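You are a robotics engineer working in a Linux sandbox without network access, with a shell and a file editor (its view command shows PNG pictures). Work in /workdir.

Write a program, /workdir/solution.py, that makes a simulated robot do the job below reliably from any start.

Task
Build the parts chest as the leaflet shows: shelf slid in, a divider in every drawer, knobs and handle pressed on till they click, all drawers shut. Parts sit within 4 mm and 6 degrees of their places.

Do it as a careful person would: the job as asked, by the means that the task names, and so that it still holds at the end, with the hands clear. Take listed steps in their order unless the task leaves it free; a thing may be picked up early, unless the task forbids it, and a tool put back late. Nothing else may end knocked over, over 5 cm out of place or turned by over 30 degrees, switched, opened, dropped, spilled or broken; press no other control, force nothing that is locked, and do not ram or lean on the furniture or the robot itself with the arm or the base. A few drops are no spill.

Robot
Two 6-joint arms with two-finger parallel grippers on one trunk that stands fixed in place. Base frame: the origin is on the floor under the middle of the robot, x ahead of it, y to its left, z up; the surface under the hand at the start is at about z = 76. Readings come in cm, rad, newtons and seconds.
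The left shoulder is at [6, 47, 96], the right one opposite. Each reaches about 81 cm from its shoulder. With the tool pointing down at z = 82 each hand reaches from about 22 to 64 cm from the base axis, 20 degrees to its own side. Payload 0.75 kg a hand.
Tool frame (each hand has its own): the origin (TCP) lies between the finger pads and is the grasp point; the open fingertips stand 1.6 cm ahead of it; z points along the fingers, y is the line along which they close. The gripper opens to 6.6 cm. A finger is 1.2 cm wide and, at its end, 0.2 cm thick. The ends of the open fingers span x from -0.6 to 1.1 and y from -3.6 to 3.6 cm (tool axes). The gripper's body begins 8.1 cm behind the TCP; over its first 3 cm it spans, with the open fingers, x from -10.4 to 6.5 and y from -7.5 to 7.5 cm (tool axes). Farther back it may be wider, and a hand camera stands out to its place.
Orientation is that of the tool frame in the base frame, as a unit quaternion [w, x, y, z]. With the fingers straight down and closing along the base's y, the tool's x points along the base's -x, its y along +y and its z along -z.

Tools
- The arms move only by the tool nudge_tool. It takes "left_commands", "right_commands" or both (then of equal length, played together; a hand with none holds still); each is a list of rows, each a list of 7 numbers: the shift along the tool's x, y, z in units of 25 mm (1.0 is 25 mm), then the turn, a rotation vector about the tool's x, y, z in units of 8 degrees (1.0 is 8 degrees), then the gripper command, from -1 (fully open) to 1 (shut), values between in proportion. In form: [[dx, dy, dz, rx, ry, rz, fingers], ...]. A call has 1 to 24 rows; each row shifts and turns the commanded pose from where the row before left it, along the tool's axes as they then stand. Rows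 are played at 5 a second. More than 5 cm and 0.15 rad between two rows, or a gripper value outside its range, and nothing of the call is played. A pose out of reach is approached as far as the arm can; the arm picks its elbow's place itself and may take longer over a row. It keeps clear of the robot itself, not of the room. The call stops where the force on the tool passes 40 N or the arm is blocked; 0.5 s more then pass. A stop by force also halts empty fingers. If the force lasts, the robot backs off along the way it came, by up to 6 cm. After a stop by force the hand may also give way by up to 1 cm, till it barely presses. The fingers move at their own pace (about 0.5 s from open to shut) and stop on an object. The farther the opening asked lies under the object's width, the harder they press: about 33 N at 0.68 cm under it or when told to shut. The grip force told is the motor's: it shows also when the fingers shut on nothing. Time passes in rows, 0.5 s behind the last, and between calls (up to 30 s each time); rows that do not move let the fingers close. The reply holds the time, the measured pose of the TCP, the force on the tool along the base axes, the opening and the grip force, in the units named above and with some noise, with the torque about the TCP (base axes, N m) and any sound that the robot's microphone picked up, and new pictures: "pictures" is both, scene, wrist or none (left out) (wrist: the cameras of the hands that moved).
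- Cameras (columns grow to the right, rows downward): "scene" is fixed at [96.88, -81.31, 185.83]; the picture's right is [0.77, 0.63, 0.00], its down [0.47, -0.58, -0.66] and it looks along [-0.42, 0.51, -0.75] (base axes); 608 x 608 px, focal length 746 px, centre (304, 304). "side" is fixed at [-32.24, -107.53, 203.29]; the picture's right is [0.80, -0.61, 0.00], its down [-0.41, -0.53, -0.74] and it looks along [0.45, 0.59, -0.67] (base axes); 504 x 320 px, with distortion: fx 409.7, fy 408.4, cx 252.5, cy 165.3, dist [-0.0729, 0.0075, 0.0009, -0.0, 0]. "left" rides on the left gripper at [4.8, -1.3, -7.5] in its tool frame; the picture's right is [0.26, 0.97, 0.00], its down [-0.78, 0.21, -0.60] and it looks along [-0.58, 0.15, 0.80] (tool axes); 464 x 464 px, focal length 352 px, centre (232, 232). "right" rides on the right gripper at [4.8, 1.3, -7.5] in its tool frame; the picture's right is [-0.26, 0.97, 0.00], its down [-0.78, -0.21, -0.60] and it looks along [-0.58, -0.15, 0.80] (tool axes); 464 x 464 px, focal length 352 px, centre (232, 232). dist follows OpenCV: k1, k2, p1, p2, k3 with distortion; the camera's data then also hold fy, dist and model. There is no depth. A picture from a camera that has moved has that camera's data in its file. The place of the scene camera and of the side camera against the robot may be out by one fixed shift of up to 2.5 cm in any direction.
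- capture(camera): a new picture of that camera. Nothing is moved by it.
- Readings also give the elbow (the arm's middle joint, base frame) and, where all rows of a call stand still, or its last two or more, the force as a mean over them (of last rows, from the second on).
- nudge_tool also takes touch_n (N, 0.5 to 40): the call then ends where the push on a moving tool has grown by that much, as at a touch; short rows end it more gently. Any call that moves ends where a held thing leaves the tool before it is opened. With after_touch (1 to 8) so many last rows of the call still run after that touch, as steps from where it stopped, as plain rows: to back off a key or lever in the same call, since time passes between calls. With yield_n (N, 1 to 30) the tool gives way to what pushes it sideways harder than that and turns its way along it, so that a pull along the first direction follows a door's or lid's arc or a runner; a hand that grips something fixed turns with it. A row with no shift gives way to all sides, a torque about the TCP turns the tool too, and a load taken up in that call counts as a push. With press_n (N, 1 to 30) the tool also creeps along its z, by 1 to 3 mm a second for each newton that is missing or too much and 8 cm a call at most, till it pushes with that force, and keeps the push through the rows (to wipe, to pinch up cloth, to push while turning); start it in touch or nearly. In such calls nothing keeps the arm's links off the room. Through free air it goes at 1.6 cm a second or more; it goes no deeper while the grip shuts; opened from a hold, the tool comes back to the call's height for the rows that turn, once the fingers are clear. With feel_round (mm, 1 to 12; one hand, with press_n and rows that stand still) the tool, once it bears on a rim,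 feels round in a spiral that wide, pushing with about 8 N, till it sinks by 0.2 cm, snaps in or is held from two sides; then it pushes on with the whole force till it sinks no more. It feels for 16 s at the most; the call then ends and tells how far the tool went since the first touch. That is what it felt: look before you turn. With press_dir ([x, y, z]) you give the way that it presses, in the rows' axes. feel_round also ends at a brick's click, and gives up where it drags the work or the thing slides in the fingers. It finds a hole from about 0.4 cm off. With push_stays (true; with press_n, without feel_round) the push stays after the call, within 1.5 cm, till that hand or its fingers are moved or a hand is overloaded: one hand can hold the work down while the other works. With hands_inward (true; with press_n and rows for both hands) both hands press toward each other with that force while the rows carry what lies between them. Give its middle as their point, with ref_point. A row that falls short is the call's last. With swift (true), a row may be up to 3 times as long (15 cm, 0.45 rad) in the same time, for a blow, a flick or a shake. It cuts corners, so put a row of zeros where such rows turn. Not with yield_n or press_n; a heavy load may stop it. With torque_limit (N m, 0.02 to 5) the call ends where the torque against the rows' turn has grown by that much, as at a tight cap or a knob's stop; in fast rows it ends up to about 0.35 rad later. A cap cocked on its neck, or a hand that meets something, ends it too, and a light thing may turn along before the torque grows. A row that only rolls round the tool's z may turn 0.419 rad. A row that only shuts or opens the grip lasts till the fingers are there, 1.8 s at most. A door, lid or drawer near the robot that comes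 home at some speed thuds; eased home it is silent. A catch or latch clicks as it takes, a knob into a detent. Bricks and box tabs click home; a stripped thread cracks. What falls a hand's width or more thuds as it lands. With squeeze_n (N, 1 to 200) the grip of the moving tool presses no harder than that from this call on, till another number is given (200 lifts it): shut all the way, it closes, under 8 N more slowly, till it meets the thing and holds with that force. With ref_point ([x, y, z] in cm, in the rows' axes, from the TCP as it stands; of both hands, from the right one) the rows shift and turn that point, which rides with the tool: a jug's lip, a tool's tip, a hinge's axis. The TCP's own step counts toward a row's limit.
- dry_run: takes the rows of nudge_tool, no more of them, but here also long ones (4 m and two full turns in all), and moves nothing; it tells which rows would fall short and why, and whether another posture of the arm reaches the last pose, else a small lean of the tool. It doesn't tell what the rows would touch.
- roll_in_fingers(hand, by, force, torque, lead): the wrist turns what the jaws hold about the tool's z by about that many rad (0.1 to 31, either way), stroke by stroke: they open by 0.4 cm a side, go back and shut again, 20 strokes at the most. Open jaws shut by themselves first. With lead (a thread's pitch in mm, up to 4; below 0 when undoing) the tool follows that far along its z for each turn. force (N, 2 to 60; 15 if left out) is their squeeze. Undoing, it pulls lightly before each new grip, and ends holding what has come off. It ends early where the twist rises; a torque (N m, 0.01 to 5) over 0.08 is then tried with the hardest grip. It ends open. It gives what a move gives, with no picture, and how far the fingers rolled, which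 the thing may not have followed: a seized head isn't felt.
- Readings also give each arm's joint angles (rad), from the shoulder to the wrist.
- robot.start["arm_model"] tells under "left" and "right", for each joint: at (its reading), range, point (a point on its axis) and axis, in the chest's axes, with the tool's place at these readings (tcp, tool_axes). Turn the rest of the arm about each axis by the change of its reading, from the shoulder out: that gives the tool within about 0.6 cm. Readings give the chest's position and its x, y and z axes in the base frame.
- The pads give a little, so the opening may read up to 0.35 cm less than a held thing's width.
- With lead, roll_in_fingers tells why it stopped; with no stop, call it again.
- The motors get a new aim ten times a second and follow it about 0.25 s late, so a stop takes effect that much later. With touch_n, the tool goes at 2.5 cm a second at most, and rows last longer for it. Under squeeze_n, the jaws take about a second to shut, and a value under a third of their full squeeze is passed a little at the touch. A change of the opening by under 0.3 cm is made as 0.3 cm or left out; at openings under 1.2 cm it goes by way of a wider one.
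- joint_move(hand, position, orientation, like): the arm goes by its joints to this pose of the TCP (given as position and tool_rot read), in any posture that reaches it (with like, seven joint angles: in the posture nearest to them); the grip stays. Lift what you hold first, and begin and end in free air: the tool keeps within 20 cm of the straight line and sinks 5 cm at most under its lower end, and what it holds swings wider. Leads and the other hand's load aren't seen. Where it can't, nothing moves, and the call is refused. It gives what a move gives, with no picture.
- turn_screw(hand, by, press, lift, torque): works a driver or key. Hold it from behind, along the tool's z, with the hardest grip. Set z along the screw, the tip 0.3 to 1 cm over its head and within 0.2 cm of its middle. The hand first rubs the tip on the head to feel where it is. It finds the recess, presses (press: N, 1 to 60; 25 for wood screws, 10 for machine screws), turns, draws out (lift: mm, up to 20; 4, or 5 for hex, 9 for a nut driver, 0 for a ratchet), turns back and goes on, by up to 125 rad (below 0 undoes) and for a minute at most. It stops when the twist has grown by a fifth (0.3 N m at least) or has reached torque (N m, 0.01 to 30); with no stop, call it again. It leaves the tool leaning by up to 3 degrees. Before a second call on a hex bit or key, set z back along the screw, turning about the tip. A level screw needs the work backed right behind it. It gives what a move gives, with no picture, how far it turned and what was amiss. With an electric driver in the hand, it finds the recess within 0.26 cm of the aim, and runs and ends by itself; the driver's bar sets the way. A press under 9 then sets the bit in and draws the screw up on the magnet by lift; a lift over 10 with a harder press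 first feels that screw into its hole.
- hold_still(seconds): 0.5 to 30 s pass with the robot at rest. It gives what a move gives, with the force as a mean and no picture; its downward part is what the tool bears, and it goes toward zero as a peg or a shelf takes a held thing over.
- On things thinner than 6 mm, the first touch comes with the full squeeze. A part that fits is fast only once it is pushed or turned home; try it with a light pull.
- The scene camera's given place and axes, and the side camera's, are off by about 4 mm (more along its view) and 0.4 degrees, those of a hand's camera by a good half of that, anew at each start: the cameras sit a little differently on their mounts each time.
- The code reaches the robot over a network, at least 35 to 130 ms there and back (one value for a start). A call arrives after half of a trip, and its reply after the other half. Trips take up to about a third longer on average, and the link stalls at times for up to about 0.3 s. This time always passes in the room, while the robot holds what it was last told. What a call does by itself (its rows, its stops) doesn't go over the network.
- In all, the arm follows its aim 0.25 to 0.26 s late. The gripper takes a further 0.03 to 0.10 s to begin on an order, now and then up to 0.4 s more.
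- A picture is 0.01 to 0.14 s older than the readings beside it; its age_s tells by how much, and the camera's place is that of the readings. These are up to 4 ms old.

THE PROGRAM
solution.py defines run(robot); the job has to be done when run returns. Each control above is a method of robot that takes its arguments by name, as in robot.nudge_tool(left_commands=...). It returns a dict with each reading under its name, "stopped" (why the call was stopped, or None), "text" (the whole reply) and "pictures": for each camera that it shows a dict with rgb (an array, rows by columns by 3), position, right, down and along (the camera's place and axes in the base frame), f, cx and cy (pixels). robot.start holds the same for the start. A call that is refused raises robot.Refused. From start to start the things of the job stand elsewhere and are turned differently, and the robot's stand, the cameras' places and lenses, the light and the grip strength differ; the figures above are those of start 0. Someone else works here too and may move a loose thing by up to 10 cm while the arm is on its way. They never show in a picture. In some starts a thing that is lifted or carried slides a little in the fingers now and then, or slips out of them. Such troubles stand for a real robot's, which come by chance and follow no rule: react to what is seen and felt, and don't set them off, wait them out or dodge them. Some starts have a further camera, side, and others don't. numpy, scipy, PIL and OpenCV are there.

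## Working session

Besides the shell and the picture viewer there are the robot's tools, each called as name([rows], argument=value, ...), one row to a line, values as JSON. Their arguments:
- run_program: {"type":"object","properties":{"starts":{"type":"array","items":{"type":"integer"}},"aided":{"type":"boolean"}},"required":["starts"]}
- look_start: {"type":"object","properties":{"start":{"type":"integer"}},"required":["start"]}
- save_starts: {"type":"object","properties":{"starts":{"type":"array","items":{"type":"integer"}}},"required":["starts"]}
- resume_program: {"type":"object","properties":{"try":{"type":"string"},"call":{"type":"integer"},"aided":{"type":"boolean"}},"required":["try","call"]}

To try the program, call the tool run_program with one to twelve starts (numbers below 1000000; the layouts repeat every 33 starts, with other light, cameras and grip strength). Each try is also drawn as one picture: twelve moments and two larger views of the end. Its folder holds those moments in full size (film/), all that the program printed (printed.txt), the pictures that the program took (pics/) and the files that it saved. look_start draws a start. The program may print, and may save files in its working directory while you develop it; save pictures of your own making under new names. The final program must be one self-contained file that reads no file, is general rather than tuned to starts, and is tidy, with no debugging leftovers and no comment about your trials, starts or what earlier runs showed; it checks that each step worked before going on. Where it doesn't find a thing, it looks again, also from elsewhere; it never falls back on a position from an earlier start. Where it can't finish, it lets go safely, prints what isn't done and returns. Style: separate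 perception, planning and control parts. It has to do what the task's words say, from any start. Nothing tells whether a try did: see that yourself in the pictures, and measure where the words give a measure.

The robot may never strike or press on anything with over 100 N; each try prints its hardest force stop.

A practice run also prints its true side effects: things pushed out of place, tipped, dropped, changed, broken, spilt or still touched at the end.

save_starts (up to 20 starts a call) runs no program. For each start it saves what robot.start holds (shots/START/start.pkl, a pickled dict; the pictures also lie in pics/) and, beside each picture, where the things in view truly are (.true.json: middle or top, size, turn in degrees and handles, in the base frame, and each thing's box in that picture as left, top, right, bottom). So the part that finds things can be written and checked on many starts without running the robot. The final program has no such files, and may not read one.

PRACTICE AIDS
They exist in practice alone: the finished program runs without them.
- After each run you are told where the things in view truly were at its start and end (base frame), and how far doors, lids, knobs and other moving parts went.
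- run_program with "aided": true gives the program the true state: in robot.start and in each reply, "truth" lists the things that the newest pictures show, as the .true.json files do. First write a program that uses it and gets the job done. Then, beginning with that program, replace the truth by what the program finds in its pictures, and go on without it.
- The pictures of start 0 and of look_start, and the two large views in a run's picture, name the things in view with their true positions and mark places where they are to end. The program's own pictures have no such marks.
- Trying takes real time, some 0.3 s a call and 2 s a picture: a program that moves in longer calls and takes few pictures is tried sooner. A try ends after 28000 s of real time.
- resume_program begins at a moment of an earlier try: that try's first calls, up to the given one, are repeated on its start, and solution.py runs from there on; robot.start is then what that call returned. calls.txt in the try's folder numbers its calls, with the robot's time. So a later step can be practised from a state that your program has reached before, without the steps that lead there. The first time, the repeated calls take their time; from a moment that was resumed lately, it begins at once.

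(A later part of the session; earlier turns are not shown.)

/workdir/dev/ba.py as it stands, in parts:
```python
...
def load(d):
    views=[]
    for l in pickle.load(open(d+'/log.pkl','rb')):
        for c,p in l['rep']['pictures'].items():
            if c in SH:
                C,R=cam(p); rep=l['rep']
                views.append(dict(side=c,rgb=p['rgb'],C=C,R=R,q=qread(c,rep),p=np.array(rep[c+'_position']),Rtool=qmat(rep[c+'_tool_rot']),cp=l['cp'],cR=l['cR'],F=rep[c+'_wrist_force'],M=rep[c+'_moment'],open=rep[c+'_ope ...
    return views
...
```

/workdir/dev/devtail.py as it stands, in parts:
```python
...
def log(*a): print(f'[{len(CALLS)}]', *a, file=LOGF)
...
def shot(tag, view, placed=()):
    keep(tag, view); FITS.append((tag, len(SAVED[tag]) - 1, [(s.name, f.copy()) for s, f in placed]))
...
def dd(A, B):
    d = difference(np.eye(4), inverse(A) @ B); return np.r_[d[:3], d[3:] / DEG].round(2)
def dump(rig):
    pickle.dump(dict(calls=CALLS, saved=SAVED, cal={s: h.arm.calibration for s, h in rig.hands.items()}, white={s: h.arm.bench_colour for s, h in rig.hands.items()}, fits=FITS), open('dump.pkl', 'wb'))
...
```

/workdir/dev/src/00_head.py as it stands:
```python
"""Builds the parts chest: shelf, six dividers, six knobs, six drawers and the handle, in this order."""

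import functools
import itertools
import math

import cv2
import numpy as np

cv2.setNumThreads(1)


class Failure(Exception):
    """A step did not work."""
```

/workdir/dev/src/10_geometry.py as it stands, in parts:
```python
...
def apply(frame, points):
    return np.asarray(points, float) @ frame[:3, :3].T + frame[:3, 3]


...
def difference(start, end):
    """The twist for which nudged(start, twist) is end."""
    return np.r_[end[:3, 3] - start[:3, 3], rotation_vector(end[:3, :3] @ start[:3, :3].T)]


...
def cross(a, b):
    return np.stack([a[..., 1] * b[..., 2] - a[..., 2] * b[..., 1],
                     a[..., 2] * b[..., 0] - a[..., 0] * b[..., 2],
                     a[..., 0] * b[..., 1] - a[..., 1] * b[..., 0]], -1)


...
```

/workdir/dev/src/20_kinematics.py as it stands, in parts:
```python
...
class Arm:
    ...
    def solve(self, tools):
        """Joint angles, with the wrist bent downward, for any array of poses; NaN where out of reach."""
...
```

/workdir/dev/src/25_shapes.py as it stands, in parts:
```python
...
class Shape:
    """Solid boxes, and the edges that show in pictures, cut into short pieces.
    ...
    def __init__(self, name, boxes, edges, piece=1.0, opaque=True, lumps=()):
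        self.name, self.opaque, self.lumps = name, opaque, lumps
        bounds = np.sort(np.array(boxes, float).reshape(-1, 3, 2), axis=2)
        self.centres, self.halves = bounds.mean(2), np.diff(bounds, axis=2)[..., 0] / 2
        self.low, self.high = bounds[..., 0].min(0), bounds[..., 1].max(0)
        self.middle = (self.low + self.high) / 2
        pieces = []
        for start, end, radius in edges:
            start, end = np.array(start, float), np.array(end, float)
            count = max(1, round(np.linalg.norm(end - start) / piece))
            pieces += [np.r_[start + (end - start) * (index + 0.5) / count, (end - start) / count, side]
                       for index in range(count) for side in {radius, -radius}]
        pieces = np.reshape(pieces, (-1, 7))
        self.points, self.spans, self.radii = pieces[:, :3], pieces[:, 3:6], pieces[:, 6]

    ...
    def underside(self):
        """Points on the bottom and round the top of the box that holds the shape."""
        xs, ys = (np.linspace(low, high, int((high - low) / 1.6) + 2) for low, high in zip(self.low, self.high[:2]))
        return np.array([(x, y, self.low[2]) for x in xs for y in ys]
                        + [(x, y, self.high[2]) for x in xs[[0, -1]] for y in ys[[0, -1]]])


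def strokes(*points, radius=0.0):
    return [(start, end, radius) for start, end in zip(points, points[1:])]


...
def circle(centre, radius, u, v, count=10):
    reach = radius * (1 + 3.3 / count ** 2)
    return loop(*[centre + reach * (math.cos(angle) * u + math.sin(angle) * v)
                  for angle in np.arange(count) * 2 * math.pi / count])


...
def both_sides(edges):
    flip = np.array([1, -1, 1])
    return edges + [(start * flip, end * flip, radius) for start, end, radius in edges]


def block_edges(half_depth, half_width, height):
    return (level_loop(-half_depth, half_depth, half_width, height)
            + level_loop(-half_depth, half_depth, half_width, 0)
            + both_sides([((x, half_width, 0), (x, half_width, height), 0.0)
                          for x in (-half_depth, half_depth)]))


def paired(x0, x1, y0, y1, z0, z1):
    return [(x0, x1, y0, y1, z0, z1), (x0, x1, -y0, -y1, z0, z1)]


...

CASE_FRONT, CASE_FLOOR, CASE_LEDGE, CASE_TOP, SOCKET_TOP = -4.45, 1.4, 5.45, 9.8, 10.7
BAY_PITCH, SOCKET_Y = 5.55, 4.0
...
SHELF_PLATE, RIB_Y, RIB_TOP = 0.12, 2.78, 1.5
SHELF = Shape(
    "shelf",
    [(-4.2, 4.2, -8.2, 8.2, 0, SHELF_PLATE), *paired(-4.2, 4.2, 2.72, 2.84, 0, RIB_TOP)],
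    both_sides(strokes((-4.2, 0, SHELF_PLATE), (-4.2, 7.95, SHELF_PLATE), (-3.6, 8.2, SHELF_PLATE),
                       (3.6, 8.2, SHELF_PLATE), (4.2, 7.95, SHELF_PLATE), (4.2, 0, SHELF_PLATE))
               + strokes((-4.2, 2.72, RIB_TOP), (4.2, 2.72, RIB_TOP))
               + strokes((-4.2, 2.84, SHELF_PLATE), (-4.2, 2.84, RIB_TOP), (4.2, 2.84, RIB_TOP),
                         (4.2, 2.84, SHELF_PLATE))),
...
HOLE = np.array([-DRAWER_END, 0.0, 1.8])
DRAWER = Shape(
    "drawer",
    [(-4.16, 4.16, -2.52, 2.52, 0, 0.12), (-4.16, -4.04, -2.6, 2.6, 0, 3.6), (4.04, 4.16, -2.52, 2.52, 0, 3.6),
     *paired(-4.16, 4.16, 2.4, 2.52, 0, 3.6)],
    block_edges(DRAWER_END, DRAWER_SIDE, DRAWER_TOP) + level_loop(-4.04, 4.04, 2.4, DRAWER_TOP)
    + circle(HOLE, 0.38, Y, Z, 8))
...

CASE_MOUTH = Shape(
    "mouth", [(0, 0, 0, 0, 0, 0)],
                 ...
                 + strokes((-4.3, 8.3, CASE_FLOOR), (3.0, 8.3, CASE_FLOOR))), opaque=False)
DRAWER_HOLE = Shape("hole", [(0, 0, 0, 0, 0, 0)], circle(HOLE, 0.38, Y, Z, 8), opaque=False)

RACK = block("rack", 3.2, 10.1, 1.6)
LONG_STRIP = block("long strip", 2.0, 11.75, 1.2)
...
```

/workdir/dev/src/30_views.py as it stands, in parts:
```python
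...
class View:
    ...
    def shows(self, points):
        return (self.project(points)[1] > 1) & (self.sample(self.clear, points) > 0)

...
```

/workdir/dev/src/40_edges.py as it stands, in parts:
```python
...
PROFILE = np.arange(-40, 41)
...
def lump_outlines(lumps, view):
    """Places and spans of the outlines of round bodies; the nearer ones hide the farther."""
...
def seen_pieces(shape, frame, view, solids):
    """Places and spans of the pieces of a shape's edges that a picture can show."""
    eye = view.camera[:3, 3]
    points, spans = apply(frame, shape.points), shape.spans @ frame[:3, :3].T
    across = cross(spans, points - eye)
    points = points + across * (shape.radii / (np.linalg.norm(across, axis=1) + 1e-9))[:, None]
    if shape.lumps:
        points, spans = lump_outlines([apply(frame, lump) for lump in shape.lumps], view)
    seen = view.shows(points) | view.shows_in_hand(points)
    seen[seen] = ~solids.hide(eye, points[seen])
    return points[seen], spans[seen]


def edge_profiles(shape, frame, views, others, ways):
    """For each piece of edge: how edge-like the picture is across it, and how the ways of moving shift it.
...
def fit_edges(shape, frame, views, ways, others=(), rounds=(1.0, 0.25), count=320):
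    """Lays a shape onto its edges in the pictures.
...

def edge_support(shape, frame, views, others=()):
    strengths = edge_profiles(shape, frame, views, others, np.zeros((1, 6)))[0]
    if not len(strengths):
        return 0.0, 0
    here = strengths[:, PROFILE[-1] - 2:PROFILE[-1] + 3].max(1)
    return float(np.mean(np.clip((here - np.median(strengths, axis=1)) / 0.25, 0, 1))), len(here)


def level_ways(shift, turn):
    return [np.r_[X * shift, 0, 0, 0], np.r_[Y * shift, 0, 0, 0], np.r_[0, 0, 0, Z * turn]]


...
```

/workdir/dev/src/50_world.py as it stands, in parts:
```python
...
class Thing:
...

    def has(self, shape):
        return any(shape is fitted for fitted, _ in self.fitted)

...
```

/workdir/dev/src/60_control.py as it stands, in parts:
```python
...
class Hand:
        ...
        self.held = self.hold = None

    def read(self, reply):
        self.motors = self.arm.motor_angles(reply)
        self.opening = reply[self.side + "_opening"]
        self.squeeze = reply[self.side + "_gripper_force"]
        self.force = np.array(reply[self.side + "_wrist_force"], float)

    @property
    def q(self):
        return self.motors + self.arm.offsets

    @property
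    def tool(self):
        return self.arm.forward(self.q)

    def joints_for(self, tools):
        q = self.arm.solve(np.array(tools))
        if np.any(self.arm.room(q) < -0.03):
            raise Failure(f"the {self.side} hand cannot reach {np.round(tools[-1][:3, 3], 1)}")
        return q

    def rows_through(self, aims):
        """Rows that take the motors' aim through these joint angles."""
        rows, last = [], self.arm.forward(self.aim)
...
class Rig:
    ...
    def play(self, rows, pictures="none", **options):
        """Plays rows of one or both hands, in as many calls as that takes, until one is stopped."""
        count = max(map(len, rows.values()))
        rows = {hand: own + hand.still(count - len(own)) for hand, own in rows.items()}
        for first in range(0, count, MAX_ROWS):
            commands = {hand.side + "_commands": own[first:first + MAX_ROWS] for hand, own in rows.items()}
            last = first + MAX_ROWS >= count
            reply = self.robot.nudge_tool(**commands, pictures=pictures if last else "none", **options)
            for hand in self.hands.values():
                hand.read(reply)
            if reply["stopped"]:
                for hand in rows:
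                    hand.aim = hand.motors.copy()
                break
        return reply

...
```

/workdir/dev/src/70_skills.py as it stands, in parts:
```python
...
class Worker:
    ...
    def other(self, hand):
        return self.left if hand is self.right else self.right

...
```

```bash
cd /workdir/dev
python3 - <<'E'
import re
p='src/25_shapes.py'; s=open(p).read()
s=s.replace('''        self.name, self.opaque, self.lumps = name, opaque, lumps
        bounds = np.sort(np.array(boxes, float).reshape(-1, 3, 2), axis=2)
''','''        self.name, self.opaque, self.lumps = name, opaque, list(lumps)
        bounds = np.sort(np.array(boxes, float).reshape(-1, 3, 2), axis=2)
''')
s=s.replace('''def strokes(*points''','''    def joined(self, other, offset, marked=True):
        """This shape with another set square into it, whose edges count only if it is marked."""
        whole = copy.copy(self)
        if other.opaque:
            whole.centres = np.vstack([self.centres, other.centres + offset])
            whole.halves = np.vstack([self.halves, other.halves])
        if marked:
            whole.points = np.vstack([self.points, other.points + offset])
            whole.spans, whole.radii = np.vstack([self.spans, other.spans]), np.r_[self.radii, other.radii]
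            whole.lumps = self.lumps + [lump + offset for lump in other.lumps]
        return whole


def strokes(*points''',1).replace("ys[[0, -1]]])\n\n\n    def joined","ys[[0, -1]]])\n\n    def joined")
a=s.index('CASE_FRONT, CASE_FLOOR'); b=s.index('SHELF = Shape(')
s=s[:a]+'''CASE_FRONT, CASE_FLOOR, CASE_LEDGE, CASE_TOP, SOCKET_TOP = -4.45, 1.38, 5.52, 9.9, 10.7
BAY_PITCH, SOCKET_Y = 5.58, 4.0
SHELF_PLATE, RIB_Y, RIB_TOP = 0.12, 2.79, 1.5
MOUTH_EDGES = ([edge for z in (1.26, CASE_FLOOR, 9.76) for edge in strokes((-4.45, -8.35, z), (-4.45, 8.35, z))]
               + both_sides([((-4.33, y, CASE_FLOOR), (-4.33, y, 2.76), 0.0) for y in (2.73, 2.85)]))
CASE = Shape(
    "case",
    [(-4.45, 4.45, -8.5, 8.5, 0, CASE_FLOOR), (-4.45, 4.45, -8.5, 8.5, 9.76, CASE_TOP),
     (4.3, 4.45, -8.5, 8.5, 0, CASE_TOP), *paired(-4.45, 4.45, 8.35, 8.5, 0, CASE_TOP),
     *paired(-0.55, 0.55, 3.45, 4.55, CASE_TOP, SOCKET_TOP)],
    block_edges(4.45, 8.5, CASE_TOP) + MOUTH_EDGES
    + both_sides(circle((0, SOCKET_Y, SOCKET_TOP), 0.7, X, Y, 8) + circle((0, SOCKET_Y, SOCKET_TOP), 0.35, X, Y, 6)
                 + strokes((0, SOCKET_Y, 10.05), (0, SOCKET_Y, 10.65), radius=0.7)),
    piece=1.4)

'''+s[b:]
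s=s.replace('''               + strokes((-4.2, 2.72, RIB_TOP), (4.2, 2.72, RIB_TOP))
''','''               + strokes((-4.2, 2.72, SHELF_PLATE), (-4.2, 2.72, RIB_TOP), (4.2, 2.72, RIB_TOP),
                         (4.2, 2.72, SHELF_PLATE))
               + strokes((-4.2, 0, 0), (-4.2, 7.95, 0)) + strokes((4.2, 0, 0), (4.2, 7.95, 0))
''')
a=s.index('CASE_MOUTH = Shape('); b=s.index('RACK = block')
s=s[:a]+'''CASE_MARKS = Shape(
    "mouth", [],
    MOUTH_EDGES + both_sides(strokes((-4.3, RIB_Y, 2.76), (3.0, RIB_Y, 2.76))
                             + strokes((-4.3, 8.35, CASE_FLOOR), (3.0, 8.35, CASE_FLOOR))), opaque=False)
DRAWER_MARKS = Shape(
    "hole and groove", [],
    circle(HOLE, 0.38, Y, Z, 10)
    + both_sides([((x, y, 0.6), (x, y, 3.2), 0.0) for x, y in ((0.44, 2.05), (0.72, 2.05), (0.72, 2.4))]),
    opaque=False)

'''+s[b:]
s=s.replace("bounds[..., 0].min(0), bounds[..., 1].max(0)","bounds[..., 0].min(0, initial=0), bounds[..., 1].max(0, initial=0)")
open(p,'w').write(s)
p='src/00_head.py'; s=open(p).read(); s=s.replace("import functools","import copy\nimport functools"); open(p,'w').write(s)
p='src/45_finding.py'; s=open(p).read(); s=s.replace("CASE_MOUTH","CASE_MARKS").replace("DRAWER_HOLE","DRAWER_MARKS"); open(p,'w').write(s)

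p='src/40_edges.py'; s=open(p).read()
s=s.replace('''        points, spans = lump_outlines([apply(frame, lump) for lump in shape.lumps], view)
''','''        outline = lump_outlines([apply(frame, lump) for lump in shape.lumps], view)
        points, spans = np.vstack([points, outline[0]]), np.vstack([spans, outline[1]])
''')
a=s.index('def edge_support'); b=s.index('def level_ways')
s=s[:a]+'''def found_edges(strengths):
    """For each profile, how clearly it has an edge in its middle, from 0 to 1."""
    here = strengths[:, PROFILE[-1] - 2:PROFILE[-1] + 3].max(1)
    return np.clip((here - np.median(strengths, axis=1)) / 0.25, 0, 1)


def edge_support(shape, frame, views, others=()):
    strengths = edge_profiles(shape, frame, views, others, np.zeros((1, 6)))[0]
    return (float(found_edges(strengths).mean()), len(strengths)) if len(strengths) else (0.0, 0)


def fit_widely(shape, frame, views, ways, others=()):
    """Like fit_edges, but a poor fit is tried again from farther off."""
    fit = fit_edges(shape, frame, views, ways, others)
    if fit[1] < 0.8 and fit[2] >= 12:
        wide = fit_edges(shape, frame, views, ways, others, (2.2, 0.6, 0.2), 640)
        if wide[1] > fit[1] + 0.1 and wide[2] > 0.6 * fit[2]:
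            return wide
    return fit


def fit_together(sightings):
    """The one mix of ways that best explains several sightings (shape, frame, view, others, ways).

    Each sighting tells how the same ways show in it. Also returns the support and the count of each.
    """
    measured, qualities = [], []
    for shape, frame, view, others, ways in sightings:
        fitted, support, count = fit_widely(shape, frame, [view], np.linalg.qr(ways, mode="r"), others)
        log("  sighting", shape.name, view.arm.side, dd(frame, fitted), round(support, 2), count)
        shot("s", view, [(shape, fitted)])
        qualities.append((support, count))
        if support > 0.5:
            strengths, slopes, steps = edge_profiles(shape, fitted, [view], others, np.eye(6) / 1000)
            rows = slopes * (1000 / 1.5 * steps * found_edges(strengths))[:, None]
            measured.append((rows @ ways.T, rows @ difference(frame, fitted)))
    mix, trust = np.zeros(len(sightings[0][4])), np.ones(len(measured))
    for _ in range(6):
        mix = np.linalg.solve(np.eye(len(mix)) + sum(t * rows.T @ rows for t, (rows, _) in zip(trust, measured)),
                              0 * mix + sum(t * rows.T @ seen for t, (rows, seen) in zip(trust, measured)))
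        trust = [1 / (1 + np.sum((rows @ mix - seen) ** 2) / 10) for rows, seen in measured]
    log("  trust", np.round(trust, 2), round(mix @ mix, 1))
    return mix, qualities


def ways_about(ways, start, end):
    """Twists about one frame's origin, told about another's."""
    ways = np.array(ways, float)
    return np.c_[ways[:, :3] + cross(ways[:, 3:], end[:3, 3] - start[:3, 3]), ways[:, 3:]]


def free_ways(shift, turn):
    return np.diag([shift] * 3 + [turn] * 3)


'''+s[b:]
open(p,'w').write(s)

p='src/50_world.py'; s=open(p).read()
s=s.replace('''    def has(self, shape):''','''    @property
    def look(self):
        """The shape that it shows. Drawers have too much play in their bays to be taken as marks."""
        whole = self.shape
        for shape, seat in self.fitted:
            whole = whole.joined(shape, seat[:3, 3], self.shape is DRAWER or shape is SHELF)
        return whole

    def has(self, shape):''')
open(p,'w').write(s)

p='src/60_control.py'; s=open(p).read()
s=s.replace('''            if reply["stopped"]:
                for hand in rows:
                    hand.aim = hand.motors.copy()
                break
''','''            if reply["stopped"] or "out of reach" in reply["text"]:
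                for hand in rows:
                    hand.aim, hand.push = hand.motors.copy(), np.zeros(6)
                reply["stopped"] = reply["stopped"] or "out of reach"
                break
''')
open(p,'w').write(s)
E
grep -h "out of reach" ../runs/014_start11/log.txt | head -2 | cut -c1-400; python3 - <<'E'
import pickle
D=pickle.load(open('/workdir/runs/014_start11/dump.pkl','rb'))
import collections
c=collections.Counter()
for n,kw,r in D['calls']:
    for l in r['text'].splitlines():
        if not l.startswith(('left_','right_','chest','clock')): c[l[:160]]+=1
print(c.most_common(12))
E
```

```text
[159] F16 right p [39.02  2.14 81.96] aim [38.05  2.69 82.15] F [-0.9 -1.  -0.5] open 1.53 33.4 None left hand out of reach, approached as far as the arm can=row 1 (row 1: the arm would meet the other arm; short by 0.3 cm and 0.0 rad) stops so far=2
[159]  left p [39.2  10.9  82.58] aim [38.26  9.7  82.71] F [-0.9  1.4 -0.2] open 5.1 33.1 None left hand out of reach, approached as far as the arm can=row 1 (row 1: the arm would meet the other arm; short by 0.3 cm and 0.0 rad) stops so far=2
[('stops so far: 4', 69), ("right joints allow a turn about the tool's z of: [2.793, -3.316]", 23), ("right joints allow a turn about the tool's z of: [4.189, -1.745]", 20), ("left joints allow a turn about the tool's z of: [3.142, -2.793]", 18), ("left joints allow a turn about the tool's z of: [5.411, -0.524]", 14), ("right joints allow a turn about the tool's z of: [3.316, -2.618]", 11), ("left joints allow a turn about the tool's z of: [2.618, -3.491]", 11), ("right joints allow a turn about the tool's z of: [2.967, -2.967]", 10), ("right joints allow a turn about the tool's z of: [3.84, -2.094]", 10), ("left joints allow a turn about the tool's z of: [3.84, -2.269]", 9),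 ("left joints allow a turn about the tool's z of: [3.316, -2.618]", 9), ("right joints allow a turn about the tool's z of: [1.92, -4.014]", 8)]
```

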